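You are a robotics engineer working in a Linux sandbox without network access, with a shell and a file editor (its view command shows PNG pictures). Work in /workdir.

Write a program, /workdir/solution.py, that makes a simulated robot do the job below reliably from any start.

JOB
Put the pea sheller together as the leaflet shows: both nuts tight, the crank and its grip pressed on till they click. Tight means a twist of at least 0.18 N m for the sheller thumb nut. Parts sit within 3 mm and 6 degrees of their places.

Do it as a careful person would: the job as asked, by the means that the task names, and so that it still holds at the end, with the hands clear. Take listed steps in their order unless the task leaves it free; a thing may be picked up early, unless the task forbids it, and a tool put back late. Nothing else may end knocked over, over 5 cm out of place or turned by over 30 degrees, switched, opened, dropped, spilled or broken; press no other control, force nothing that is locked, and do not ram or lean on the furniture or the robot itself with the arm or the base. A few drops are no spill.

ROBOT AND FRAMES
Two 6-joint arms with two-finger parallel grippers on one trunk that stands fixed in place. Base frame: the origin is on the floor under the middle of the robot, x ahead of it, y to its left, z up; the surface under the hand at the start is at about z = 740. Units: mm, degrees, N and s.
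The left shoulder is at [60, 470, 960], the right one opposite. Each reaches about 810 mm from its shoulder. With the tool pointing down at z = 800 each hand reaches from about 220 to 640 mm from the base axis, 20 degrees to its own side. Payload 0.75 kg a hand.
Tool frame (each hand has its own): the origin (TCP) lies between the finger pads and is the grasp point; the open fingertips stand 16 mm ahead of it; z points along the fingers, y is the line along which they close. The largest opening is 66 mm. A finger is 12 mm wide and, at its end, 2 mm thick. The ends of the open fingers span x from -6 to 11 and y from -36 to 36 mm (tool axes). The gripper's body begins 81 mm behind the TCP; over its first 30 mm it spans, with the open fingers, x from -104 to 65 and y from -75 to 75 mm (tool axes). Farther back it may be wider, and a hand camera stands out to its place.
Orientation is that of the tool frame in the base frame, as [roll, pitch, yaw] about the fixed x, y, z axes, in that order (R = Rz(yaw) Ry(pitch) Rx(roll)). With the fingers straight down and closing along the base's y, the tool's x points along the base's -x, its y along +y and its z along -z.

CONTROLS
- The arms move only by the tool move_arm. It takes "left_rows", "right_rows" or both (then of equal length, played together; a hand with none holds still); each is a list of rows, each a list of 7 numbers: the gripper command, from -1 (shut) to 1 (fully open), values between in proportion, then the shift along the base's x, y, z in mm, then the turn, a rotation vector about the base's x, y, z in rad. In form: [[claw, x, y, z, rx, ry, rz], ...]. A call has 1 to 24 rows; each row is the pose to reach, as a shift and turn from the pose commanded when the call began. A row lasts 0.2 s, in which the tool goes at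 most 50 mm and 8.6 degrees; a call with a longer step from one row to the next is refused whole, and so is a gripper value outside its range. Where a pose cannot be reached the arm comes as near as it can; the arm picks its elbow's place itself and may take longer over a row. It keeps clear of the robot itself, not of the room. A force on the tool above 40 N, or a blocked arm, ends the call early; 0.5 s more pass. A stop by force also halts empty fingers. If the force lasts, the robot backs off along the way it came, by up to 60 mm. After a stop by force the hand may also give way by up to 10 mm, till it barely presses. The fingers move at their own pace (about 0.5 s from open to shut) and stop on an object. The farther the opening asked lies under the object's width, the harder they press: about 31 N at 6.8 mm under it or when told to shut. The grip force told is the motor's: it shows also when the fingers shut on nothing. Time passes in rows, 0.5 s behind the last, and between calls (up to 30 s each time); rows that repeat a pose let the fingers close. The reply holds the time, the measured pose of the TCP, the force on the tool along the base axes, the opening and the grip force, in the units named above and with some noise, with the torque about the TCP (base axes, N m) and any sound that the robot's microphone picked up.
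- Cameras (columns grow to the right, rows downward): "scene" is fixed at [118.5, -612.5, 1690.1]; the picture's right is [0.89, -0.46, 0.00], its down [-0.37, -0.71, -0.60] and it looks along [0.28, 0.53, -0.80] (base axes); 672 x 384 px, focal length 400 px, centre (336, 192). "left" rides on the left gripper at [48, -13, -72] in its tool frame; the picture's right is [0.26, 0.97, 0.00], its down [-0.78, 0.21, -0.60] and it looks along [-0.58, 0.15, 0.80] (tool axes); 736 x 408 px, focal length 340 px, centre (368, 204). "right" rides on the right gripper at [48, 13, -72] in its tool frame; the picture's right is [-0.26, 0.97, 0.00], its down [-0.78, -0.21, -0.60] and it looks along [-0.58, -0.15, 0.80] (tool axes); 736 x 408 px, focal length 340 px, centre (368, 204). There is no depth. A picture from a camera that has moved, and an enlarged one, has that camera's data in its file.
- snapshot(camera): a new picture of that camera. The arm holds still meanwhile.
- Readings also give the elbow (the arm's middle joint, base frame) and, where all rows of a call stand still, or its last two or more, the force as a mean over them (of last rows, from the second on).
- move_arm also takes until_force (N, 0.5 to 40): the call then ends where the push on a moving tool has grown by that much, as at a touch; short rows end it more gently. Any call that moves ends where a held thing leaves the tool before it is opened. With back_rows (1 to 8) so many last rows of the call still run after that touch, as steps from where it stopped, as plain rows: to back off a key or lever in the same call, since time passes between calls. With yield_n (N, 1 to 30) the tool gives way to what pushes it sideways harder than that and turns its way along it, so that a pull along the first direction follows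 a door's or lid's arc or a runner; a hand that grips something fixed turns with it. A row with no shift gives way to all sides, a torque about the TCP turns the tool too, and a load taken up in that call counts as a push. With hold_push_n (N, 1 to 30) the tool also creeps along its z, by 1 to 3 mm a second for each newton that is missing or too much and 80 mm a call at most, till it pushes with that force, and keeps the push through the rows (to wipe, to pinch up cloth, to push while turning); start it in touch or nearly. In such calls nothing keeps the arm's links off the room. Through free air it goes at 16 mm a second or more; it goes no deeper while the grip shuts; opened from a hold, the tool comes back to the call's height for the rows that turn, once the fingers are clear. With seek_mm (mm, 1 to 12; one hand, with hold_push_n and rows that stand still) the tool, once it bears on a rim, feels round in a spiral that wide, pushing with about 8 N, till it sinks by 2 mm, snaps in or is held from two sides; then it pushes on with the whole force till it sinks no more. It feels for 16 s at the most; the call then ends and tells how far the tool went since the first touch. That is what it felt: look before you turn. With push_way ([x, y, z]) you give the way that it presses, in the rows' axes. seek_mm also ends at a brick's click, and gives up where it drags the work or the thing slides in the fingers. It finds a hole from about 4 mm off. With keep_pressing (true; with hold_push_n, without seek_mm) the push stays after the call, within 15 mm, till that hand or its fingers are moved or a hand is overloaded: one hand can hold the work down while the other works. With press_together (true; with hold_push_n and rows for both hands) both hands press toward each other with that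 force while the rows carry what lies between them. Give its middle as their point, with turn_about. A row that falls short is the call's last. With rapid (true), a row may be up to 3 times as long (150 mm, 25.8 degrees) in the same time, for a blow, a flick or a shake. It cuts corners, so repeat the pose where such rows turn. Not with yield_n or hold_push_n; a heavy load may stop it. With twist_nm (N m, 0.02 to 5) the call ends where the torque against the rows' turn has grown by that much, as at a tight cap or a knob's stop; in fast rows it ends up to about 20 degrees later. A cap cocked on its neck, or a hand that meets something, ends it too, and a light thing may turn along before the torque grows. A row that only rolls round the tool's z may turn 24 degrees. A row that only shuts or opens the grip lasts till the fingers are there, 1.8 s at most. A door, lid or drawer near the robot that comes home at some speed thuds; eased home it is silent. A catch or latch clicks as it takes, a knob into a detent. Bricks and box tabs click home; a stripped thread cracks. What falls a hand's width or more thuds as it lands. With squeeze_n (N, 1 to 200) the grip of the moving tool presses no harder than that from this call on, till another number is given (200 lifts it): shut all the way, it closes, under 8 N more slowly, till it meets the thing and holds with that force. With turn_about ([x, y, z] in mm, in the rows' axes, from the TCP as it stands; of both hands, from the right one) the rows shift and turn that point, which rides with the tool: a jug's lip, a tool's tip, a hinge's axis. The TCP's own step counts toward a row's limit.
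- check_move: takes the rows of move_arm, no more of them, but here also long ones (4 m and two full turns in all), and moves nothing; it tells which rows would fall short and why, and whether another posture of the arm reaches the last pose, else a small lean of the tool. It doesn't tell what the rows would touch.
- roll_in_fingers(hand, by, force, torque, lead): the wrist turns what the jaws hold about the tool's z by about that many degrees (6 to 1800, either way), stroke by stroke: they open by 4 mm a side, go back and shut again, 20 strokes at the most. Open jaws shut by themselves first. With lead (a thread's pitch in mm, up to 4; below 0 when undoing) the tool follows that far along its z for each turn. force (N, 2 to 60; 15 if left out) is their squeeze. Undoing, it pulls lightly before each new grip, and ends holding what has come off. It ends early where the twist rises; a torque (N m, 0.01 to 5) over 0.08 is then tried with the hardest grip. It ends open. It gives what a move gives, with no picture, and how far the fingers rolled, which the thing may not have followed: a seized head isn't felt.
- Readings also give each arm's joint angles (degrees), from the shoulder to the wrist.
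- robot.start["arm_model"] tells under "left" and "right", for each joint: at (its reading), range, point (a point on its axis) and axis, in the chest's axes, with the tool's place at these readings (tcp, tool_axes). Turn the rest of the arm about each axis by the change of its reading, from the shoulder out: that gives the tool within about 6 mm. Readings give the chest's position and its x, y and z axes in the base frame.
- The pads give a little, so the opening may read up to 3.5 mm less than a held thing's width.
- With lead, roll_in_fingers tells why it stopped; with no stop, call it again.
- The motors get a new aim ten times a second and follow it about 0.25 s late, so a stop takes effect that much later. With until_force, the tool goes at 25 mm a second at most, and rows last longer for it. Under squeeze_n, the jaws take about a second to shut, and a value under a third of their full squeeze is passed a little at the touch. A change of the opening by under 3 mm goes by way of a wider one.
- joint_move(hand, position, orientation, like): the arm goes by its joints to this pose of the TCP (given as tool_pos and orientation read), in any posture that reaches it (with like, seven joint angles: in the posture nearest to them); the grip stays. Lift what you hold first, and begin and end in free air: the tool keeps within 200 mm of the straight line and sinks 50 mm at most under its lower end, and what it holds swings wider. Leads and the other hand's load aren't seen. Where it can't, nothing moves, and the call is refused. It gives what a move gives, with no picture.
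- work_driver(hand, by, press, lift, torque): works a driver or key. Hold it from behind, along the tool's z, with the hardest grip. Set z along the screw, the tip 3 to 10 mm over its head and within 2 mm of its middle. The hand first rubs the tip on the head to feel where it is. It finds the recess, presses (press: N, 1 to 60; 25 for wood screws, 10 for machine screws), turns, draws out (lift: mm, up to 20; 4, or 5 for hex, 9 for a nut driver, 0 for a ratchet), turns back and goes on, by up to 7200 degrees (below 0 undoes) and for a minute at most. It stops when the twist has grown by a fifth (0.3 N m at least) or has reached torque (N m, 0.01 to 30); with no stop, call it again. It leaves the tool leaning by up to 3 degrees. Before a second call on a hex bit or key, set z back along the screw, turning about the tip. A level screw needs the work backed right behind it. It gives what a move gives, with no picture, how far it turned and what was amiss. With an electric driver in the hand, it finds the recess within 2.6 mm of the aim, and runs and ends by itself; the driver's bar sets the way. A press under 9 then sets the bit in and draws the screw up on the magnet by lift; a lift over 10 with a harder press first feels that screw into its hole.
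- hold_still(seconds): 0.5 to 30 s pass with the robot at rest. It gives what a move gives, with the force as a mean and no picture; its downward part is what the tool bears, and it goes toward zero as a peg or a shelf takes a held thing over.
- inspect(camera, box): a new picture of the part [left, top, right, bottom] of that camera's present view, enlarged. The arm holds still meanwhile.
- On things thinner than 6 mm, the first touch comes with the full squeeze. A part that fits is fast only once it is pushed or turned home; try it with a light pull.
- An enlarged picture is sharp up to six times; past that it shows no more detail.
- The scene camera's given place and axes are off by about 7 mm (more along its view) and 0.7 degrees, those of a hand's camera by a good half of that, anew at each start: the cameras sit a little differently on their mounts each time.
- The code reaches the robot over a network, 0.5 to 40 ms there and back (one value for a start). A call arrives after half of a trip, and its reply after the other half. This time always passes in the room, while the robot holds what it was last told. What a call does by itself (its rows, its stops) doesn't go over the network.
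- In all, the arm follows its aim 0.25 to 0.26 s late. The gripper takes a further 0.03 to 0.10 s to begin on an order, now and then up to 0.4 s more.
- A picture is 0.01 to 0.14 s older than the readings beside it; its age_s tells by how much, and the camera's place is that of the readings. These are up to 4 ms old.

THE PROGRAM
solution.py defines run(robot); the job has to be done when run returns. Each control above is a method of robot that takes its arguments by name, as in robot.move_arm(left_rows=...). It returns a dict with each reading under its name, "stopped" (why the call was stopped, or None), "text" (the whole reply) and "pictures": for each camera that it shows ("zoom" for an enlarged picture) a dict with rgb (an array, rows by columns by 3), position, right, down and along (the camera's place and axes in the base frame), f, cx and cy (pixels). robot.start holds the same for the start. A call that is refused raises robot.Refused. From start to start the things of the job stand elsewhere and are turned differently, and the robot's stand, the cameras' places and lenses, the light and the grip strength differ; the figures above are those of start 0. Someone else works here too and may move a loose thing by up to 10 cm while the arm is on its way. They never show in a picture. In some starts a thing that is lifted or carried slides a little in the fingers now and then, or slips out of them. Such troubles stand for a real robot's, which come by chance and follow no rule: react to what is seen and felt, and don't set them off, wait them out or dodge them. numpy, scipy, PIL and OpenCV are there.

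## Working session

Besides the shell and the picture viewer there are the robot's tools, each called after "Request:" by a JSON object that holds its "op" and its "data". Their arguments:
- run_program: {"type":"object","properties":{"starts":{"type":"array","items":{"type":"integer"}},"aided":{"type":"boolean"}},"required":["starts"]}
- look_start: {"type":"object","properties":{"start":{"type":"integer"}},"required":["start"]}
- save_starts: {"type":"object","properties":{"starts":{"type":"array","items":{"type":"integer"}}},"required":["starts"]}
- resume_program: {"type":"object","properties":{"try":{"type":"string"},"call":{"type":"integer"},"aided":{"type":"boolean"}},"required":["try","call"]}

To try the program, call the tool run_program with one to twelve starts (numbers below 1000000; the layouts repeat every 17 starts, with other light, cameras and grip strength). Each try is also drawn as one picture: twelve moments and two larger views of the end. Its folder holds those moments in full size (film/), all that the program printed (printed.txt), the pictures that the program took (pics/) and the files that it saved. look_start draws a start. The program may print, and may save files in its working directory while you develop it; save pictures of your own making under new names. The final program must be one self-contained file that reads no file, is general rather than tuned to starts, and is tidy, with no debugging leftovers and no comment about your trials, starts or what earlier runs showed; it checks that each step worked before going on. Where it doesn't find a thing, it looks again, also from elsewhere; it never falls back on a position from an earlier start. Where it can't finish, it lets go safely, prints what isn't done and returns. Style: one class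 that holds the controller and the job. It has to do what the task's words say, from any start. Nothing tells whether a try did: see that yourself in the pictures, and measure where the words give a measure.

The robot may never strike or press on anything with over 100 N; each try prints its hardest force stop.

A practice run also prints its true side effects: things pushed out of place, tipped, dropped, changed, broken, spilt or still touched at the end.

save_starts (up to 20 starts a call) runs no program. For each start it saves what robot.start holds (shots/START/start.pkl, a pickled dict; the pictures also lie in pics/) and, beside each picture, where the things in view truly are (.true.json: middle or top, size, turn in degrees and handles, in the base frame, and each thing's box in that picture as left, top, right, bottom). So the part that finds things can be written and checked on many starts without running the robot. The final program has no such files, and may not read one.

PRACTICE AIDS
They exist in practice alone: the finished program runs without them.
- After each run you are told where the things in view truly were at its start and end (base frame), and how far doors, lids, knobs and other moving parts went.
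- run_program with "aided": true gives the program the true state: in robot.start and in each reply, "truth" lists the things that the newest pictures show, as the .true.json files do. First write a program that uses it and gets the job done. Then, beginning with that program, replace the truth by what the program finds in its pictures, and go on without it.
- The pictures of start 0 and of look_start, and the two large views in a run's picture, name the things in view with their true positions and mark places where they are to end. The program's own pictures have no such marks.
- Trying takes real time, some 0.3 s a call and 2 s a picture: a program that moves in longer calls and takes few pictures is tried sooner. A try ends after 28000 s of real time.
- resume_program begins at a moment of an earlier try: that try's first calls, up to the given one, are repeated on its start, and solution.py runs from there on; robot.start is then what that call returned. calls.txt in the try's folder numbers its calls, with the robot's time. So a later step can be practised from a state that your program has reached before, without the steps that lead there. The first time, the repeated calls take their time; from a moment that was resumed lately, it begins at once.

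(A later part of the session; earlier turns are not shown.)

```bash
cd /workdir && cat src/a_geom.py src/b_shapes.py
```

```text
"""Assembles the pea sheller with two arms, guided by the hand cameras.

The parts are described as solids.  Their poses are measured by fitting the
solids' edges to the pictures, and every part is set against the frame as the
same camera sees it, so the arms' own errors drop out.
"""
import collections
import functools
import itertools

import cv2
import numpy as np
from scipy.linalg import block_diag
from scipy.ndimage import minimum_filter1d
from scipy.spatial import ConvexHull
from scipy.spatial.transform import Rotation

X, Y, Z = np.eye(3)


# ---------------------------------------------------------------- rigid motions

def unit(v):
    v = np.asarray(v, float)
    return v / np.maximum(np.linalg.norm(v, axis=-1, keepdims=True), 1e-12)


def rot(vector):
    return cv2.Rodrigues(np.asarray(vector, float))[0]


def rotvec(matrix):
    return Rotation.from_matrix(matrix).as_rotvec()


def turn(axis, degrees):
    return rot(unit(axis) * np.radians(degrees))


def pose(position=(0, 0, 0), rotation=None):
    result = np.eye(4)
    result[:3, 3] = position
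    if rotation is not None:
        result[:3, :3] = rotation
    return result


def spin(axis, degrees):
    return pose(rotation=turn(axis, degrees))


def inv(t):
    return pose(-t[:3, :3].T @ t[:3, 3], t[:3, :3].T)


def apply(t, points):
    return np.asarray(points, float) @ t[:3, :3].T + t[:3, 3]


def shifted(t, shift):
    return pose(t[:3, 3] + shift, t[:3, :3])


def nudge(t, twist):
    """The pose moved by a twist (turn in rad, shift in mm) in its own axes."""
    return t @ pose(twist[3:], rot(twist[:3]))


def offset(a, b):
    """The twist that nudges pose a to pose b."""
    d = inv(a) @ b
    return np.r_[rotvec(d[:3, :3]), d[:3, 3]]


def skew(v):
    return np.array([[0, -v[2], v[1]], [v[2], 0, -v[0]], [-v[1], v[0], 0.]])


def adjoint(t):
    """Takes a twist in the axes of t to the axes in which t is given."""
    r = t[:3, :3]
    return np.block([[r, np.zeros((3, 3))], [skew(t[:3, 3]) @ r, r]])


def angle(a, b):
    return float(np.degrees(np.arccos(np.clip(unit(a) @ unit(b), -1, 1))))


def swing(a, b):
    """The shortest rotation that takes direction a to direction b."""
    axis = np.cross(a, b)
    return turn(axis if np.linalg.norm(axis) > 1e-9 else np.cross(a, (0.6, 0.8, 0)), angle(a, b))


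def heading(v):
    return float(np.degrees(np.arctan2(v[1], v[0])))


def orthonormal(m):
    u, _, vt = np.linalg.svd(m)
    return u @ vt


def spread(degrees, mm):
    """A covariance of twists from standard deviations of turn and shift."""
    return np.diag(np.r_[np.radians(np.ones(3) * degrees), np.ones(3) * mm] ** 2)


# ---------------------------------------------------------------- solids

class Piece:
    """A convex solid with the straight edges, circles and cones that outline it."""

    def __init__(self, corners, lines=(), circles=(), cones=(), solid=True, trust=1.0):
        self.corners = np.array(corners, float)
        self.lines, self.circles, self.cones = list(lines), list(circles), list(cones)
        self.solid, self.trust = solid, trust


def loft(first, second, trust=1.0):
    first, second = np.array(first, float), np.array(second, float)
    lines = [*zip(first, second), *zip(first, np.roll(first, 1, 0)), *zip(second, np.roll(second, 1, 0))]
    return [Piece(np.r_[first, second], lines, trust=trust)]


def slab(x, outline, trust=1.0):
    """An outline in y and z, drawn out along x."""
    return loft(*([(end, y, z) for y, z in outline] for end in x), trust=trust)


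def box(x, y, z, trust=1.0):
    return slab(x, [(y[0], z[0]), (y[1], z[0]), (y[1], z[1]), (y[0], z[1])], trust)


def ring(centre, axis, radius, count):
    u = unit(np.cross(axis, X if abs(axis[0]) < 0.9 else Y))
    v = np.cross(axis, u)
    a = np.arange(count)[:, None] * 2 * np.pi / count
    return centre + radius * (np.cos(a) * u + np.sin(a) * v), np.cos(a) * v - np.sin(a) * u


def lathe(origin, axis, profile, trust=1.0):
    """A convex turned solid from (radius, height) pairs."""
    stations = [(np.array(origin, float) + axis * h, r) for r, h in profile]
    corners = np.vstack([ring(c, axis, r, 12)[0] for c, r in stations])
    return [Piece(corners, circles=[(c, axis, r) for c, r in stations],
                  cones=[(*a, *b) for a, b in zip(stations, stations[1:])], trust=trust)]


def rim(centre, axis, radius, trust=1.0):
    """The mouth of a hole."""
    return [Piece([centre], circles=[(np.array(centre, float), axis, radius)], solid=False, trust=trust)]


class Shape:
    """A rigid thing made of pieces: its edges for fitting, its planes for rays and clearance."""

    def __init__(self, pieces, step=2.0):
        self.step = step
        self.pieces = pieces
        self.size_doubt = 1e-4
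        self.solids = [p for p in pieces if p.solid]
        planes = [np.unique(ConvexHull(p.corners).equations.round(4), axis=0) for p in self.solids]
        self.starts = np.cumsum([0] + [len(p) for p in planes[:-1]])
        self.planes = np.vstack(planes).astype(np.float32)
        self.corners = np.vstack([p.corners for p in self.solids])
        self.cuts = np.cumsum([len(p.corners) for p in self.solids])[:-1]
        self.low, self.high = self.corners.min(0), self.corners.max(0)
        self.centre = (self.low + self.high) / 2
        self.radius = np.linalg.norm(self.corners - self.centre, axis=1).max()
        self.points, self.tangents, self.trust = self._creases()

    def _along(self, a, b):
        count = max(1, int(np.linalg.norm(b - a) / self.step))
        share = (np.arange(count)[:, None] + 0.5) / count
        return a + share * (b - a), np.tile(unit(b - a), (count, 1))

    def _creases(self):
        rows = []
        for piece in self.pieces:
            for a, b in piece.lines:
                points, tangents = self._along(a, b)
                u = unit(np.cross(tangents[0], [0.31, 0.53, 0.79]))
                around = np.arange(16)[:, None] * np.pi / 8
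                probes = points[:, None] + 0.3 * (np.cos(around) * u + np.sin(around) * np.cross(tangents[0], u))
                inside = (self.distance(probes.reshape(-1, 3)) < 0).reshape(-1, 16).sum(1)
                real = (inside < 16) & (inside != 8)
                rows.append(np.c_[points, tangents, np.full(len(points), piece.trust)][real])
            for centre, axis, radius in piece.circles:
                points, tangents = ring(centre, axis, radius, max(10, int(2 * np.pi * radius / self.step)))
                real = self.distance(points) > -0.2
                rows.append(np.c_[points, tangents, np.full(len(points), piece.trust)][real])
        rows = np.vstack(rows)
        rows = rows[np.sort(np.unique(rows[:, :3].round(1), axis=0, return_index=True)[1])]
        return rows[:, :3], rows[:, 3:6], rows[:, 6]

    def edges(self, eye):
        """Points, tangents and trust of the creases, and of round outlines as seen from eye."""
        rows = [(self.points, self.tangents, self.trust)]
        for piece in self.pieces:
            for a, ra, b, rb in piece.cones:
                axis, length = unit(b - a), np.linalg.norm(b - a)
                height = (eye - a) @ axis
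                side = eye - a - height * axis
                cos = (ra + (rb - ra) * height / length) / max(np.linalg.norm(side), 1e-6)
                if abs(cos) < 0.98 and length > 0.8 * self.step:
                    for sign in (-1, 1):
                        out = cos * unit(side) + sign * np.sqrt(1 - cos * cos) * np.cross(axis, unit(side))
                        points, tangents = self._along(a + ra * out, b + rb * out)
                        rows.append((points, tangents, np.full(len(points), 1.5 * piece.trust)))
        return [np.concatenate(column) for column in zip(*rows)]

    def distance(self, points):
        """A lower bound of each point's distance from the shape, below zero inside."""
        heights = np.asarray(points, np.float32) @ self.planes[:, :3].T + self.planes[:, 3]
        return np.maximum.reduceat(heights, self.starts, axis=1).min(1)

    def hides(self, eye, points, grow=-0.15):
        """Which of the points the shape, grown by that much, hides from eye."""
        rays = points - eye
        share = np.clip(rays @ (self.centre - eye) / (rays * rays).sum(1), 0, 1)
        near = np.linalg.norm(eye + share[:, None] * rays - self.centre, axis=1) < self.radius + 2 * abs(grow)
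        hidden = np.zeros(len(points), bool)
        if near.any():
            rate = rays[near].astype(np.float32) @ self.planes[:, :3].T
            rate[np.abs(rate) < 1e-7] = 1e-7
            at = (grow - self.planes[:, :3] @ eye - self.planes[:, 3]).astype(np.float32) / rate
            enter = np.maximum.reduceat(np.where(rate < 0, at, 0), self.starts, axis=1)
            leave = np.minimum.reduceat(np.where(rate > 0, at, 1), self.starts, axis=1)
            hidden[near] = (np.maximum(enter, 0) < np.minimum(leave, 1)).any(1)
        return hidden



# ---------------------------------------------------------------- the things

def studs():
    return [piece for x in (-62, 62) for piece in lathe((x, 20, 0), Z, [(3, 140.2), (3, 162.5), (1.2, 165)])]


def frame_shape():
    pieces = box((-77.4, 77.4), (-101.6, 101.6), (0, 10.5), 0.3) + studs()
    for side in (-1, 1):
        x = (side * 62 - 5.8, side * 62 + 5.8)
        pieces += box(x, (-28.9, 28.9), (10.5, 59.2))
        for end in (-1, 1):
            pieces += box(x, (end * 11.15, end * 28.9), (59.2, 140.2))
            pieces += slab(x, [(end * 28.9, 39.5), (end * 52, 61.5), (end * 52, 69.4), (end * 28.9, 69.4)])
            pieces += lathe((side * 62, end * 42, 0), Z, [(2.9, 69.4), (2.9, 87.5), (1.2, 89.5)])
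            pieces += box((side * 45.4, side * 48.9), (end * 36, end * 92.3), (10.5, 16.4), 0.5)
            pieces += box((-36, 36), (end * (64.1 + side * 31.7), end * (64.1 + side * 35.2)), (10.5, 16.4), 0.5)
    return Shape(pieces, 3.0)


def fork_shape():
    pieces = box((-6.7, 6.7), (-10.4, 10.4), (0, 8.7))
    for side in (-1, 1):
        pieces += box((-6.7, 6.7), (side * 5.6, side * 10.4), (8.7, 48.8))
        pieces += box((side * 6.7, side * 10), (-15, 15), (0, 8.7))
        for end in (-1, 1):
            pieces += box((side * 6.7, side * 10), (end * 5.6, end * 15), (8.7, 48.8))
    return Shape(pieces, 1.5)


def block_shape():
    pieces = box((-6.7, 6.7), (-10.4, 10.4), (0, 13.7)) + lathe((0, 0, 0), Z, [(3.5, 13.7), (3.5, 22.6), (2.3, 24.1)])
    return Shape(pieces + box((-10, -6.7), (-15, 15), (0, 13.7)) + box((6.7, 10), (-15, 15), (0, 13.7)), 1.2)


def roller_shape(driven):
    pieces = lathe((0, 0, 0), Z, [(13.5, -36.2), (15, -34.7), (15, 34.7), (13.5, 36.2)])
    for side, end in ((-1, 76.2), (1, 82 if driven else 76.2)):
        pieces += lathe((0, 0, 0), side * Z, [(7.5, 36.2), (7.5, 51.5)])
        pieces += lathe((0, 0, 0), side * Z, [(5, 51.5), (5, end)])
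    return Shape(pieces + (lathe((0, 0, 0), Z, [(3.9, 82), (3.9, 98.8), (2.5, 100.2)]) if driven else []))


def guide_shape():
    pieces = box((-25, 25), (-20, 20), (11.5, 14.5)) + box((-55, 55), (-3.9, 3.9), (0, 11.5))
    for side in (-1, 1):
        pieces += box((side * 22.2, side * 25), (-20, 20), (14.5, 28.5))
        pieces += lathe((side * 62, 0, 0), Z, [(7.9, 0), (7.9, 11)])
        pieces += rim((side * 62, 0, 11), Z, 3.6) + rim((side * 62, 0, 0), Z, 3.6)
    return Shape(pieces)


def catcher_shape():
    pieces = box((-42.5, 42.5), (-29, 29), (0, 3.2))
    for side in (-1, 1):
        pieces += box((side * 39.7, side * 42.5), (-29, 29), (3.2, 29.3))
        pieces += box((-39.7, 39.7), (side * 26.2, side * 29), (3.2, 29.3))
    return Shape(pieces, 2.5)


def bridge_shape():
    pieces = box((-74, 74), (-26.1, 28.8), (0, 8)) + box((-29.5, 29.5), (-5.8, 5.8), (8, 23.5), 0.5)
    for x, z in itertools.product((-62, 62), (0, 8)):
        pieces += rim((x, 20, z), Z, 3.7, 1.5)
    return Shape(pieces, 2.5)


def crank_shape():
    pieces = lathe((0, 0, 0), Z, [(12, 0), (12, 21.3), (11, 22.3)]) + box((10, 44), (-6.7, 6.7), (0, 7.9))
    pieces += lathe((52, 0, 0), Z, [(10, 0), (10, 8.9)]) + lathe((52, 0, 0), Z, [(3.5, 8.9), (3.5, 27.4), (2.5, 28.4)])
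    return Shape(pieces + rim((0, 0, 0), Z, 4.5), 1.5)


def grip_shape():
    pieces = lathe((0, 0, 0), Z, [(9.5, 0), (9.5, 22)]) + rim((0, 0, 0), Z, 4)
    return Shape(pieces + lathe((0, 0, 0), Z, [(9.5, 22), (11, 28.3), (10.9, 34.8), (6.9, 40)]), 1.2)


def nut_shape():
    pieces = lathe((0, 0, 0), Z, [(7.3, 0), (7.3, 5.7)]) + lathe((0, 0, 0), Z, [(13.55, 5.7), (13.55, 16.3), (13.1, 17)])
    return Shape(pieces + rim((0, 0, 17), Z, 4.1) + rim((0, 0, 0), Z, 4.1), 1.2)


def spring_shape():
    pieces = lathe((0, 0, 0), Z, [(6.7, 0.3), (6.7, 17.5)])
    return Shape(pieces + rim((0, 0, 17.5), Z, 4) + rim((0, 0, 0.3), Z, 4), 1.0)


@functools.cache
def finger_shape(width):
    """The two fingers in the tool's axes."""
    pieces = []
    for side in (-1, 1):
        def cut(z, x0, x1):
            inner, outer = (side * (width / 2 - 0.34 + slope * (15 - z)) for slope in (0.0975, 0.408))
            return [(x0, inner, z), (x1, inner, z), (x1, outer + side * 0.05, z), (x0, outer + side * 0.05, z)]
        tip, front, rear = (loft(cut(15, -0.5, 9.8), cut(-2.4, -6.6, 13.5)),
                            loft(cut(-2.4, 3.3, 13.5), cut(-30, 8.9, 19.4)),
                            loft(cut(-2.4, -6.6, 3.3), cut(-30, -16.2, -6.3)))
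        tip[0].lines, front[0].lines, rear[0].lines = tip[0].lines[:8], front[0].lines[:4], rear[0].lines[:4]
        root = loft(cut(-30, -16.2, 19.4), cut(-60, -26, 29))
        root[0].lines = []
        pieces += tip + front + rear + root
    return Shape(pieces, 1.5)


@functools.cache
def hand_balls(width):
    """Points with radii that cover a gripper, in the tool's axes."""
    balls = []
    for back in (0, 3, 6.5, 10, 14, 18, 23, 28, 33, 39, 46, 54, 63, 74, 86):
        radius = max(0.0, (back - 25) * 0.08)
        rear, front = max(-0.5 - 0.35 * back, -26), min(9.8 + 0.27 * back, 29)
        inner, outer = (width / 2 + min(slope * back, most) for slope, most in ((0.09, 6), (0.41, 27)))
        for x in np.linspace(rear + radius, front - radius, 4 if back < 12 else 6):
            for y in np.linspace(inner + radius, outer + 0.3 - radius, 1 + (back > 1) + (back > 25)):
                balls += [(x, side * y, 15.5 - back, radius) for side in (-1, 1)]
    balls += [(x, y, -96, 15) for x in (-12, 12) for y in range(-64, 65, 16)]
    balls += [(x, y, z, 18) for x in (-45, -68, -90) for y in (-12, 12) for z in (-104, -128)]
    balls += [(x, 0, z, radius) for x, z, radius in ((56, -76, 24), (40, -100, 20), (0, -135, 42), (0, -190, 45))]
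    return np.array(balls)


Pinch = collections.namedtuple("Pinch", "point axis width cost pads", defaults=(0.0, ((3.5, 0, 10), (3.5, 0, 12.5))))
Grasp = collections.namedtuple("Grasp", "tool width cost")


class Kind:
    """A sort of part: its shape and paints, how it lies, and where the fingers may pinch it.

    It looks the same after a turn about its z by 360 / order degrees, and end for end if reversible.
    Ups are the directions in it that may point up when it lies; it is put down with the first one up.
    The tilt of a vague part can't be read from its edges, so that part is taken to lie flat."""

    def __init__(self, name, shape, paints, order, ups=(Z,), pinches=(), reversible=False, vague=False):
        self.name, self.shape, self.paints, self.ups = name, shape, paints.split(), ups
        self.order, self.reversible, self.vague = order, reversible, vague
        self.twins = np.array([spin(Z, a) @ pose(shape.centre) @ spin(X, flip) @ pose(-shape.centre)
                               for flip in (0, 180)[:1 + reversible] for a in np.arange(order) * 360 / order])
        self.pinches = [Pinch(*pinch) for pinch in pinches]
        if pinches:
            shape.size_doubt = 0.05 if vague else 0.006

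    def grasps(self):
        """The tool poses, in the part, from which nothing but the pads touches it."""
        result = []
        for pinch in self.pinches:
            balls = hand_balls(pinch.width + 2)
            balls = np.vstack([balls - (0, 0, back, 0) for back in (0, 8, 20)])
            for degrees, side, pad in itertools.product(range(0, 360, 15), (1, -1), pinch.pads):
                way = turn(pinch.axis, degrees) @ (-Z if abs(pinch.axis[2]) < 0.5 else X)
                rotation = np.c_[np.cross(side * pinch.axis, way), side * pinch.axis, way]
                tool = pose(pinch.point - rotation @ pad, rotation)
                if (not any(np.abs(self.twins @ tool - grasp.tool).max((1, 2)).min() < 0.01 for grasp in result)
                        and (self.shape.distance(apply(tool, balls[:, :3])) - balls[:, 3]).min() > 0.3):
                    result.append(Grasp(tool, pinch.width, pinch.cost + pinch.pads.index(pad) ** 2))
        return result

    def attitudes(self, ups, step):
        """Rotations that turn those directions up, with headings about step degrees apart."""
        result = []
        for up in ups:
            span = 360 / self.order if abs(up[2]) > 0.999 else 180 if self.reversible and abs(up[2]) < 0.01 else 360
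            result += [turn(Z, a) @ swing(up, Z) for a in np.linspace(0, span, max(1, int(span / step)), endpoint=False)]
        return result

    def leanings(self, most, step):
        """Directions in the part, step degrees apart, that lie within most degrees of one of its ups."""
        directions = [turn(Z, a) @ turn(Y, polar) @ Z for polar in np.arange(0, 91 if self.reversible else 181, step)
                      for a in np.arange(0, 360 / self.order, step / max(np.sin(np.radians(polar)), 0.01))]
        ups = [twin[:3, :3] @ up for twin in self.twins for up in self.ups]
        return [d for d in directions if 1 < min(angle(d, up) for up in ups) <= most]


ROUND = 24
PINS = np.array(list(itertools.product((-62, 62), (-42, 42), (81,))), float)
FRAME = Kind("frame", frame_shape(), "blue", 2)
WHITE_CATCHER, YELLOW_CATCHER = (
    Kind(name, catcher_shape(), paint, 2, (Z, -Z, Y), [((0, 27.6, 20), Y, 2.8), ((41.1, 0, 20), X, 2.8, 0.5), ((0, 0, 12), Y, 58, 4)])
    for name, paint in (("white pea catcher", "grey"), ("yellow hull catcher", "gold")))
FORK = Kind("bearing fork", fork_shape(), "gold", 2, (Z, X, Y, -Z),
            [((0, 10.3, 40), X, 20), ((0, 10.3, 24), X, 20, 2), ((8, 0, 40), Y, 30, 2), ((8, 0, 26), Y, 30, 2.5)])
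GREEN_ROLLER, CREAM_ROLLER = (
    Kind(name, roller_shape(driven), paints, ROUND, (X,), [((0, 0, z), Y, 30, abs(z) / 12) for z in (0, -11, 11, -22, 22)], not driven)
    for name, paints, driven in (("green roller", "green grey", True), ("cream roller", "grey", False)))
BLOCK = Kind("pressure block", block_shape(), "grey", 2, (Z, X, Y),
             [((0, 0, 10), X, 20), ((0, 7, 8), X, 20, 1.5), ((8, 0, 8), Y, 30, 3),
              *(((0, 0, 20.5), turn(Z, a) @ X, 7, 5, ((3.5, 0, 13.5),)) for a in (30, 60, 120, 150))])
SPRING = Kind("spring", spring_shape(), "grey", ROUND, (Z, X),
              [((0, 0, 11), Y, 13.4, 0, ((3.5, 0, 10), (3.5, 0, 12.5), (3.5, 0, 14)))], reversible=True, vague=True)
GUIDE = Kind("pod guide", guide_shape(), "grey", 2, (Z, -Z),
             [((0, 0, 21), X, 50), ((23.6, 0, 24), X, 2.8, 2), ((39, 0, 7), Y, 7.8, 3)])
BRIDGE = Kind("bridge", bridge_shape(), "blue", 1, (Z, -Z),
              [((0, 0, 16), Y, 12), ((18, 0, 16), Y, 12, 2), ((-18, 0, 16), Y, 12, 2), ((0, 1.35, 5), Y, 54.9, 5)])
NUT = Kind("thumb nut", nut_shape(), "gold", ROUND, (Z, X, -Z), [((0, 0, 11.3), Y, 26.6, 0, ((3.5, 0, 9.2), (3.5, 0, 11.5)))])
CRANK = Kind("crank", crank_shape(), "red grey", 1, (Z, Y, -Y, -Z),
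             [((0, 0, 13), Y, 24), ((0, 0, 16), X, 24, 2), ((0, 0, 11.2), Z, 22.3, 3)])
GRIP = Kind("crank grip", grip_shape(), "grey", ROUND, (Z, X, -Z), [((0, 0, 16), Y, 19), ((0, 0, 31), Y, 22, 2)])
KIT = [GREEN_ROLLER, CREAM_ROLLER, BRIDGE, WHITE_CATCHER, YELLOW_CATCHER, CRANK, GRIP, *2 * [GUIDE, FORK, BLOCK, NUT, SPRING]]

BOARD = Shape(box((-160, 160), (-135, 135), (0, 9)), 50)
BOARD_RIM = Shape(box((152.5, 160), (-135, 135), (9, 37)), 50)
CRADLES = Shape(box((-13, 13), (-68, -56), (-17, 3)) + box((-13, 13), (56, 68), (-17, 3)), 50)
LEAFLET = Shape(loft(*([(0, y, 0), (190, y, 0), (160, y, 290), (156, y, 290)] for y in (-212, 212))), 50)


class Seat:
    """A part's place on the frame.

    Coming along way, the part is lined up from lift mm off and meets the seat's mouth that far from its place.
    It stands proud by so many mm till it is screwed or pressed home."""

    def __init__(self, kind, position, mouth, lift=None, rotation=None, way=-Z, proud=0.0):
        self.kind, self.place, self.way = kind, pose(position, rotation), way
        self.mouth, self.lift, self.proud = mouth, lift or mouth + 15, proud
        self.thing, self.done = None, False


def leaflet_steps():
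    level = turn(Y, 90)
    return [[Seat(WHITE_CATCHER, (0, -64.1, 10.5), 6), Seat(YELLOW_CATCHER, (0, 64.1, 10.5), 6)],
            [Seat(FORK, (x, 0, 59.2), 81) for x in (-62, 62)],
            [Seat(GREEN_ROLLER, (0, 0, 73), 42.5, 82, level)],
            [Seat(CREAM_ROLLER, (0, 0, 103), 12.5, 52, level)],
            [Seat(BLOCK, (x, 0, 108), 32.2) for x in (-62, 62)],
            [Seat(SPRING, (x, 0, 121.7), 10.4, 28) for x in (-62, 62)],
            [Seat(GUIDE, (0, y, 69.4), 20.1) for y in (-42, 42)],
            [Seat(BRIDGE, (0, 0, 140.2), 24.8)],
            [Seat(NUT, (x, 20, 148.2), 16.8, proud=6) for x in (-62, 62)],
            [Seat(CRANK, (82, 0, 73), 18.2, None, level, -X, 6)],
            [Seat(GRIP, (91, 0, 21), 19.5, None, level, -X, 6)]]


class Thing:
    """A part: where it is believed to be, how surely, and how well the last picture showed it.

    Merit tells how closely edges and outline agreed, support how much of the picture that explained."""

    def __init__(self, kind, place, covariance=None, view=None, merit=0.0, support=0.0):
        self.kind, self.shape = kind, kind.shape
        self.pose, self.covariance, self.view = place, covariance, view
        self.merit, self.support, self.sightings, self.seat = merit, support, 1, None

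    @property
    def centre(self):
        return apply(self.pose, self.shape.centre)

    @property
    def corners(self):
        return apply(self.pose, self.shape.corners)

    def square(self):
        """Turns the pose of a round part about its axis so that its y lies level."""
        if self.kind.order == ROUND and abs(self.pose[2, 2]) < 0.99:
            roll = spin(Z, heading(self.pose[2, :2]))
            self.pose, self.covariance = self.pose @ roll, adjoint(roll.T) @ self.covariance @ adjoint(roll.T).T

    def absorb(self, place, covariance):
        """Weighs in another estimate of the pose."""
        gain = self.covariance @ np.linalg.inv(self.covariance + covariance)
        self.pose = nudge(self.pose, gain @ offset(self.pose, place))
        self.covariance = self.covariance - gain @ self.covariance
```

```bash
cd /workdir && cat src/c_view.py src/d_kin.py
```

```text
# ---------------------------------------------------------------- pictures

PAINTS = [("wood", 0.05, 0.02), ("wood", -0.05, 0.01), ("grey", -0.15, -0.22), ("gold", 0.13, 0.36), ("gold", 0.03, 0.62),
          ("red", 0.63, -0.12), ("blue", -0.46, -0.45), ("green", -0.6, 0.1), ("cloth", 0.45, 0.2), ("cloth", -0.5, -0.22)]


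def chroma(rgb):
    """Log ratios of red to green and of green to blue, which shadows hardly change."""
    logs = np.log(cv2.GaussianBlur(np.asarray(rgb, np.float32), (0, 0), 0.7) + 5)
    return logs[..., :2] - logs[..., 1:]


def wood_colour(rgb):
    colours = chroma(rgb)
    return np.median(colours[(colours > (0.06, 0.15)).all(2) & (np.mean(rgb, 2) > 50)], axis=0)


class Fit:
    """A fitted pose, what the picture tells about it, and what share of how much edge agreed."""

    def __init__(self, place, information=None, score=0.0, length=0.0):
        self.pose, self.score, self.length = place, score, length
        self.information = np.zeros((6, 6)) if information is None else information


class View:
    """One picture with the pose of its camera; finds shapes in it by their edges."""

    def __init__(self, picture, camera, wood=(0.17, 0.31)):
        self.rgb, self.wood = np.asarray(picture["rgb"]), np.float32(wood)
        self.f, self.middle = picture["f"], np.array([picture["cx"], picture["cy"]]) - 0.5
        self.camera = camera
        self.size = np.array(self.rgb.shape[1::-1])
        self.fingers = []
        self._levels = {}

    def tone(self):
        """Log brightness and two stretched colour differences, so that shadows count for little."""
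        r, g, b = np.log(self.rgb.astype(np.float32) + 12).transpose(2, 0, 1)
        return cv2.GaussianBlur(np.dstack([(r + g + b) / 3, 1.5 * (r - g), 1.5 * (g - b)]), (0, 0), 0.8)

    def labels(self):
        """For each pixel, the nearest of the PAINTS."""
        u, v = (chroma(self.rgb) - self.wood).transpose(2, 0, 1)
        return np.argmin([(u - a) ** 2 + (v - b) ** 2 for _, a, b in PAINTS], axis=0).astype(np.uint8)

    def painted(self, paints):
        return np.array([name in paints for name, _, _ in PAINTS])[self.labels]

    @property
    def eye(self):
        return self.camera[:3, 3]

    def project(self, points):
        p = apply(inv(self.camera), points)
        return self.middle + self.f * p[..., :2] / np.maximum(p[..., 2:], 1)

    def ray(self, pixel):
        return unit(self.camera[:3, :3] @ np.r_[(np.asarray(pixel) - self.middle) / self.f, 1])

    def on_level(self, pixel, height):
        ray = self.ray(pixel)
        return self.eye + ray * (height - self.eye[2]) / min(ray[2], -0.05)

    def scale(self, point):
        """Pixels to the millimetre at a point."""
        return self.f / max((point - self.eye) @ self.camera[:3, 2], 20)

    def unhidden(self, points, others, fingers=True):
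        seen = np.ones(len(points), bool)
        for bodies, grow in ((others, -0.15), (self.fingers if fingers else (), 0.4)):
            for shape, place in bodies:
                back = inv(place)
                seen[seen] = ~shape.hides(apply(back, self.eye), apply(back, points[seen]), grow)
        return seen

    def visible(self, shape, place, others=(), most=700, fingers=True):
        """The edge samples of a shape that the picture should show, and the length they stand for."""
        eye = apply(inv(place), self.eye)
        points, tangents, trust = shape.edges(eye)
        pixels = self.project(apply(place, points))
        keep = np.flatnonzero(((pixels > 3) & (pixels < self.size - 4)).all(1))
        stride = 1 + len(keep) // (3 * most)
        keep = keep[::stride]
        keep = keep[~shape.hides(eye, points[keep])]
        keep = keep[self.unhidden(apply(place, points[keep]), others, fingers)]
        keep = keep[np.abs((unit(points[keep] - eye) * tangents[keep]).sum(1)) < 0.98]
        length = trust[keep].sum() * stride * shape.step
        keep = keep[::1 + len(keep) // most]
        return points[keep], tangents[keep], trust[keep], length

    def normals(self, place, points, tangents):
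        pixels = self.project(apply(place, points))
        along = unit(self.project(apply(place, points + 0.1 * tangents)) - pixels)
        return pixels, np.c_[-along[:, 1], along[:, 0]]

    def jacobian(self, place, points, normals):
        """How far each edge moves across itself, in pixels, for a twist of the shape."""
        local = inv(self.camera) @ place
        p = apply(local, points)
        pull = np.c_[normals, -(normals * p[:, :2]).sum(1) / p[:, 2]] * (self.f / p[:, 2:]) @ local[:3, :3]
        return np.c_[np.cross(points, pull), pull]

    def across(self, pixels, normals, reach, expected):
        """Distance along each normal to the likeliest edge in the picture, and its strength."""
        steps = np.arange(-reach - 2, reach + 3, dtype=np.float32)
        line = pixels[:, None] + steps[None, :, None] * normals[:, None]
        along = np.c_[normals[:, 1], -normals[:, 0]][:, None]
        tones = sum(cv2.remap(self.tone, (line + k * along).astype(np.float32), None, cv2.INTER_LINEAR,
                              borderMode=cv2.BORDER_REPLICATE) for k in (-1.5, 0, 1.5)) / 3
        slope = np.linalg.norm(tones[:, 2:] - tones[:, :-2], axis=2)
        left, mid, right = slope[:, :-2], slope[:, 1:-1], slope[:, 2:]
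        strength = np.where((mid >= left) & (mid > right), mid ** 2 / (mid ** 2 + 0.09 ** 2), 0)
        best = (strength * np.exp(-0.5 * (steps[2:-2] / expected) ** 2)).argmax(1)
        row = np.arange(len(best))
        a, b, c = left[row, best], mid[row, best], right[row, best]
        fine = np.clip(0.5 * (a - c) / np.minimum(a - 2 * b + c, -1e-6), -0.5, 0.5)
        return best - reach + fine, strength[row, best]

    def _oriented(self, level):
        """Edge strength in eight directions, in the picture shrunk level times."""
        if level not in self._levels:
            tone = cv2.resize(self.tone, None, fx=1 / level, fy=1 / level, interpolation=cv2.INTER_AREA)
            gx, gy = (cv2.Sobel(tone, cv2.CV_32F, *d) / 4 for d in ((1, 0), (0, 1)))
            xx, yy, xy = (gx * gx).sum(2), (gy * gy).sum(2), (gx * gy).sum(2)
            energy = xx + yy + 0.1 ** 2
            maps = []
            for a in np.arange(8) * np.pi / 8:
                part = np.maximum((xx - yy) * np.cos(2 * a) + 2 * xy * np.sin(2 * a), 0) / energy
                maps.append(cv2.GaussianBlur(part * part, (0, 0), 0.7))
            self._levels[level] = np.array(maps)
        return self._levels[level]

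    def slide(self, shape, place, reach, others=(), most=250, fingers=True):
        """Shifts a shape across the picture, by up to reach mm, to where its edges agree best."""
        centre = apply(place, shape.centre)
        scale = self.scale(centre)
        level = int(np.clip(round(min(reach * scale / 14, shape.radius * scale / 14)), 1, 6))
        points, tangents, trust, _ = self.visible(shape, place, others, most, fingers)
        if len(points) < 8:
            return place, 0.0
        pixels, normals = self.normals(place, points, tangents)
        maps, n = self._oriented(level), int(np.ceil(reach * scale / level))
        spots = np.round((pixels + 0.5) / level - 0.5).astype(int)
        bins = np.round(np.arctan2(normals[:, 1], normals[:, 0]) * 8 / np.pi).astype(int) % 8
        span = np.arange(-n, n + 1)
        rows = np.clip(spots[:, 1, None] + span, 0, maps.shape[1] - 1)
        columns = np.clip(spots[:, 0, None] + span, 0, maps.shape[2] - 1)
        votes = np.tensordot(trust / trust.sum(), maps[bins[:, None, None], rows[:, :, None], columns[:, None]], 1)
        votes *= 1 - 0.1 * (span[:, None] ** 2 + span ** 2) / n ** 2
        row, column = np.unravel_index(votes.argmax(), votes.shape)
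        return self.moved(place, centre, level * np.array([span[column], span[row]])), float(votes.max())

    def moved(self, place, centre, pixels):
        """A pose shifted across the picture by that many pixels."""
        seen = self.eye + self.ray(self.project(centre) + pixels) * np.linalg.norm(centre - self.eye)
        return shifted(place, seen - centre)

    def outline(self, bodies, corner=(0, 0), zoom=1.0, size=None):
        """The pixels that bodies cover, in the picture or in a scaled part of it."""
        mask = np.zeros(self.size[::-1] if size is None else size, np.uint8)
        for shape, place in bodies:
            points = apply(place, shape.corners)
            pixels = np.clip((self.project(points) - corner) * zoom * 16, -1e6, 1e6).astype(np.int32)
            ahead = np.logical_or.reduceat((points - self.eye) @ self.camera[:3, 2] > 0, np.r_[0, shape.cuts])
            for piece in itertools.compress(np.split(pixels, shape.cuts), ahead):
                cv2.fillConvexPoly(mask, cv2.convexHull(piece), 1, shift=4)
        return mask

    def covered(self, bodies, margin=2):
        """The pixels taken by the fingers and by those bodies."""
        return cv2.dilate(self.outline([*self.fingers, *bodies]), np.ones((2 * margin + 1,) * 2)) > 0

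    def evidence(self, paints, bodies):
        """1 where the picture shows those paints, -1 where it doesn't, 0 where a body may hide them."""
        return np.where(self.covered(bodies), 0, 2 * self.painted(paints).astype(np.float32) - 1)

    def match(self, shape, places, evidence, reach=0.0, fineness=20):
        """Shifts poses that share a centre to where their outlines suit the evidence; gives them with scores."""
        centre = apply(places[0], shape.centre)
        middle = self.project(centre)
        extent = max(np.abs(self.project(apply(place, shape.corners)) - middle).max() for place in places[::1 + len(places) // 40])
        zoom = min(1.0, 1.2 * fineness / extent)
        half, slack = int(1.1 * extent * zoom) + 4, int(reach * self.scale(centre) * zoom)
        warp = np.c_[zoom * np.eye(2), half + slack - zoom * middle]
        patch = cv2.warpAffine(cv2.blur(evidence, (int(1 / zoom) | 1,) * 2), warp, (2 * (half + slack) + 1,) * 2)
        result = []
        for place in places:
            inside = self.outline([(shape, place)], middle - half / zoom, zoom, (2 * half + 1,) * 2).astype(np.float32)
            around = cv2.dilate(inside, np.ones((1 + 2 * (fineness // 10),) * 2)) - inside
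            scores = cv2.matchTemplate(patch, inside / max(inside.sum(), 1) - around / max(around.sum(), 1), cv2.TM_CCORR)
            _, best, _, spot = cv2.minMaxLoc(scores)
            result.append((best / 2, place, (np.array(spot) - slack) / zoom))
        result.sort(key=lambda entry: -entry[0])
        return [(score, self.moved(place, centre, pixels)) for score, place, pixels in result[:40]]

    def blobs(self, bodies, height, open_share=0.6):
        """Patches of paint amid wood, apart from the bodies: paint, place at that height, extent in mm."""
        hidden, wood = self.covered(bodies, 3), self.painted(["wood"])
        hidden[[0, 1, -2, -1]] = hidden[:, [0, 1, -2, -1]] = True
        result = []
        for paint in ("green", "red", "blue", "gold", "grey"):
            mask = cv2.morphologyEx((self.painted([paint]) & ~hidden).astype(np.uint8), cv2.MORPH_OPEN, np.ones((3, 3)))
            _, labels, stats, middles = cv2.connectedComponentsWithStats(mask)
            for k in sorted(np.flatnonzero(stats[1:, 4] > 30) + 1, key=lambda k: -stats[k, 4]):
                point = self.on_level(middles[k], height)
                scale = self.scale(point)
                around = (cv2.dilate((labels == k).astype(np.uint8), np.ones((9, 9))) > 0) & (labels != k)
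                if (stats[k, 4] > 70 * scale ** 2 and 1 - hidden[around].mean() > open_share
                        and wood[around & ~hidden].mean() > 0.35):
                    result.append((paint, point, max(stats[k, 2:4]) / scale))
        return result

    def shows(self, points, others=(), margin=15):
        """Which of the points lie well inside the picture with nothing in front of them."""
        pixels = self.project(points)
        return ((pixels > margin) & (pixels < self.size - margin)).all(1) & self.unhidden(points, others)

    def fit(self, shape, place, covariance, others=(), prior=None, reach=2.5, rounds=9, fingers=True):
        """Refines a pose whose edges lie within reach mm; covariance tells how sure the prior is.

        The shape may grow a little, so that an error in its size isn't taken for depth."""
        prior = place if prior is None else prior
        stiffness = np.diag(np.r_[np.zeros(6), shape.size_doubt ** -2])
        stiffness[:6, :6] = np.linalg.inv(covariance)
        scale = self.scale(apply(place, shape.centre))
        noise, growth = np.hypot(0.5, 0.12 * scale), 0.0
        widths = np.geomspace(max(reach * scale / 2, 2 * noise), 1.5 * noise, rounds)
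        for k, width in enumerate(widths):
            if k % 3 == 0:
                nominal, tangents, trust, length = self.visible(shape, place, others, fingers=fingers)
                if len(nominal) < 10:
                    return Fit(place)
            points = nominal + growth * (nominal - shape.centre)
            pixels, normals = self.normals(place, points, tangents)
            gaps, strength = self.across(pixels, normals, int(2.5 * width) + 1, 1.3 * width)
            jacobian = self.jacobian(place, points, normals)
            jacobian = np.c_[jacobian, (jacobian[:, 3:] * (nominal - shape.centre)).sum(1)]
            pull, change = np.r_[offset(place, prior), -growth], np.zeros(7)
            share = min(1.0, 40 / len(points)) / noise ** 2
            for _ in range(3):
                weights = trust * strength / (1 + ((gaps - jacobian @ change) / width) ** 2) ** 2
                information = share * (jacobian.T * weights) @ jacobian
                change = np.linalg.solve(information + stiffness, share * jacobian.T @ (weights * gaps) + stiffness @ pull)
            place, growth = nudge(place, change[:6]), growth + change[6]
        agree = strength * np.exp(-0.5 * ((gaps - jacobian @ change) / (1.5 * noise)) ** 2)
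        information = information - np.outer(information[6], information[6]) / (information + stiffness)[6, 6]
        return Fit(place, information[:6, :6], float(trust @ agree / trust.sum()), length)

# ---------------------------------------------------------------- arms

LINKS = np.array([(0, 0, 0), (59.5, 0, 300), (0, 0, 200), (0, 0, 100), (0, 0, 105), (0, 0, 94.8)])
AXES = np.array([Z, Y, Y, Z, Y, Z])
LOWEST = np.array([-170, -95, 27, -168, 8, -169.])
HIGHEST = np.array([170, 69, 165, 168, 119, 169.])
END_STOPS = np.array([174, 69.7, 177, 174, 125, 174])
JERKINESS = np.array([0.07, 0.15, 0.14, 0.2, 0.14, 0.2])
OPENING = 66.0


def wrapped(degrees):
    return (degrees + 180) % 360 - 180


class Arm:
    """The geometry of one arm and what is known about its state; angles are in degrees."""

    def __init__(self, name, start):
        self.name = name
        self.side = 1 if name == "left" else -1
        self.signs = np.where(AXES[:, 2] > 0, -self.side, 1)
        self.shoulder = self.told_shoulder = np.array(start["chest position"]) + (60, 470 * self.side, 0)
        self.offsets = np.zeros(6)
        self.errors = slice(0, 15) if name == "left" else slice(15, 30)
        tool, camera = self.told_tool(start), self.told_camera(start["pictures"][name])
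        self.told_mount = pose((48.3, -12.8 * self.side, -72.4), tool[:3, :3].T @ camera[:3, :3])
        self.told_bias = camera[:3, 3] - (tool @ self.told_mount)[:3, 3]
        self.mount = self.told_mount
        self.wood = wood_colour(start["pictures"][name]["rgb"])
        self.read(start)
        self.aim = self.told_joints + (0, -0.6, -0.1, 0, 0, 0)
        self.sag = np.array([0, 0.1, 0, 0, 0, 0])
        self.aim_doubt = block_diag(spread(0.6, 3), 0.2 ** 2 * np.eye(6))
        self.claw = 1.0
        self.load = None
        self.hold = None
        self.pinched = None

    def told_tool(self, reply):
        rotation = Rotation.from_euler("xyz", reply[self.name + "_orientation"], degrees=True)
        return pose(reply[self.name + "_tool_pos"], rotation.as_matrix())

    @staticmethod
    def told_camera(picture):
        axes = np.array([picture["right"], picture["down"], picture["along"]]).T
        return pose(picture["position"], orthonormal(axes))

    def read(self, reply):
        self.told_joints = np.delete(reply[self.name + "_joint angles"], 2) * self.signs
        self.match(self.told_tool(reply))
        self.width = reply[self.name + "_width"]
        self.force = np.array(reply[self.name + "_contact_force"])
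        self.pressed = np.linalg.norm(self.force) > 15

    def match(self, told_tool):
        """Refines the rounded joint readings by the finer reading of the tool's pose."""
        weights = np.r_[1500, 1500, 1500, 15, 15, 15]
        told_tool = shifted(told_tool, self.shoulder - self.told_shoulder)
        for _ in range(2):
            jacobian = self.jacobian(self.told_joints) * weights[:, None]
            gap = offset(self.forward(self.told_joints), told_tool) * weights
            self.told_joints = self.told_joints + np.linalg.solve(jacobian.T @ jacobian + np.eye(6), jacobian.T @ gap)

    @property
    def joints(self):
        return self.told_joints + self.offsets

    @property
    def tool(self):
        return self.forward(self.joints)

    def chain(self, joints):
        """The pose of the far end of each link."""
        joints = np.radians(joints)
        result, current = [], pose(self.shoulder)
        for j, (axis, link) in enumerate(zip(AXES, LINKS)):
            k = skew(axis)
            a = joints[..., j, None, None]
            step = np.zeros(joints.shape[:-1] + (4, 4))
            step[..., :3, :3] = np.eye(3) + np.sin(a) * k + (1 - np.cos(a)) * (k @ k)
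            step[..., :3, 3], step[..., 3, 3] = step[..., :3, :3] @ link, 1
            current = current @ step
            result.append(current)
        return result

    def forward(self, joints):
        return self.chain(joints)[-1]

    def jacobian(self, joints):
        """The twist of the tool, in its own axes, for a degree of each joint."""
        chain = self.chain(joints)
        back = inv(chain[-1])
        columns = [adjoint(back @ end @ pose(-link))[:, :3] @ axis for end, axis, link in zip(chain, AXES, LINKS)]
        return np.radians(np.array(columns).T)

    def inverse(self, tools):
        """Joint angles for tool poses, with the wrist always bent the same way; NaN if out of reach."""
        upper, bend = np.hypot(*LINKS[1, ::2]), np.arctan2(*LINKS[1, ::2])
        fore, hand = LINKS[2:4, 2].sum(), LINKS[4:, 2].sum()
        wrist = tools[..., :3, 3] - hand * tools[..., :3, 2] - self.shoulder
        span, out = np.linalg.norm(wrist, axis=-1), np.hypot(wrist[..., 0], wrist[..., 1])
        with np.errstate(invalid="ignore"):
            elbow = np.arccos((span ** 2 - upper ** 2 - fore ** 2) / (2 * upper * fore)) + bend
            lean = np.arccos((span ** 2 + upper ** 2 - fore ** 2) / (2 * upper * span))
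        waist, lift = np.arctan2(wrist[..., 1], wrist[..., 0]), np.arctan2(out, wrist[..., 2]) - lean - bend
        joints = np.zeros(span.shape + (6,))
        joints[..., :3] = np.degrees(np.stack([waist, lift, elbow], -1))
        m = np.swapaxes(self.chain(joints)[2][..., :3, :3], -1, -2) @ tools[..., :3, :3]
        joints[..., 3] = np.degrees(np.arctan2(m[..., 1, 2], m[..., 0, 2]))
        joints[..., 4] = np.degrees(np.arccos(np.clip(m[..., 2, 2], -1, 1)))
        joints[..., 5] = np.degrees(np.arctan2(m[..., 2, 1], -m[..., 2, 0]))
        return joints

    def lead(self, joints, way):
        """How far the aims must lie from the joints to move them forward (1), back (-1) or not at all (0)."""
        reach = np.linalg.norm((self.forward(joints)[..., :3, 3] - self.shoulder)[..., :2], axis=-1)
        friction = np.multiply.outer(np.ones_like(reach), [0.08, 0, 0.36, 0.1, 0.27, 0.1])
        friction[..., 1] = 0.45 + 0.0017 * reach
        return self.sag + friction * (way - np.eye(6)[1])

    def aims(self, path):
        """The aims that lead the joints along a path, and the way in which each joint moves last."""
        stuck, ways = self.joints, [np.zeros(6)]
        for joints in path:
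            moving = np.abs(joints - stuck) > JERKINESS / 3
            ways.append(np.where(moving, np.sign(joints - stuck), ways[-1]))
            stuck = np.where(moving, joints, stuck)
        return np.minimum(path - self.offsets + self.lead(path, np.array(ways[1:])), END_STOPS), ways[-1]

    def learn_sag(self, ways):
        """After a move in free air, the aim of a joint that moved lies at the edge of its friction, any other within it.

        A Kalman filter shares out what is left over between the pose believed to be commanded and the joints' sag."""
        excess = self.aim - self.told_joints - self.lead(self.joints, 0)
        friction = self.lead(self.joints, 1) - self.lead(self.joints, 0)
        surprise = np.where(ways, excess - ways * friction, excess - np.clip(excess, -friction, friction))
        jacobian = self.jacobian(self.joints)
        per_pose = np.linalg.inv(np.r_[jacobian[:3], self.tool[:3, :3] @ jacobian[3:]])
        sensitivity = np.c_[per_pose, np.eye(6)]
        self.aim_doubt += block_diag(spread(0.01, 0.05), 0.02 ** 2 * np.eye(6))
        expected = (sensitivity @ self.aim_doubt @ sensitivity.T + per_pose @ spread(0.1, 0.8) @ per_pose.T
                    + np.diag(JERKINESS ** 2 + 1e4 * (surprise == 0)))
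        expected *= max(1, surprise @ np.linalg.solve(expected, surprise) / 25)
        gain = self.aim_doubt @ sensitivity.T @ np.linalg.inv(expected)
        drift, sag = np.split(gain @ surprise, 2)
        self.aim, self.sag = self.aim - per_pose @ drift, self.sag + sag
        self.aim_doubt -= gain @ expected @ gain.T

    def halted(self):
        """After a stop the commanded pose is about the measured one."""
        self.aim = self.told_joints.copy()
        self.aim_doubt[:6, :6] += spread((1, 1, 2), 4)

    @staticmethod
    def slack(joints):
        """Degrees to the nearest limit, a stretched elbow or wrist included; below zero if out of reach."""
        return np.nan_to_num(np.minimum(joints - LOWEST, HIGHEST - joints).min(-1), nan=-99)

    def trace(self, tools, first):
        """The joint angles along tool poses, going on from first, for as long as they can be followed."""
        path, previous = [], first
        for tool in tools:
            joints = self.inverse(tool)
            if self.slack(joints) < -4 or np.abs(joints - previous).max() > 25:
                break
            path.append(joints)
            previous = joints
```

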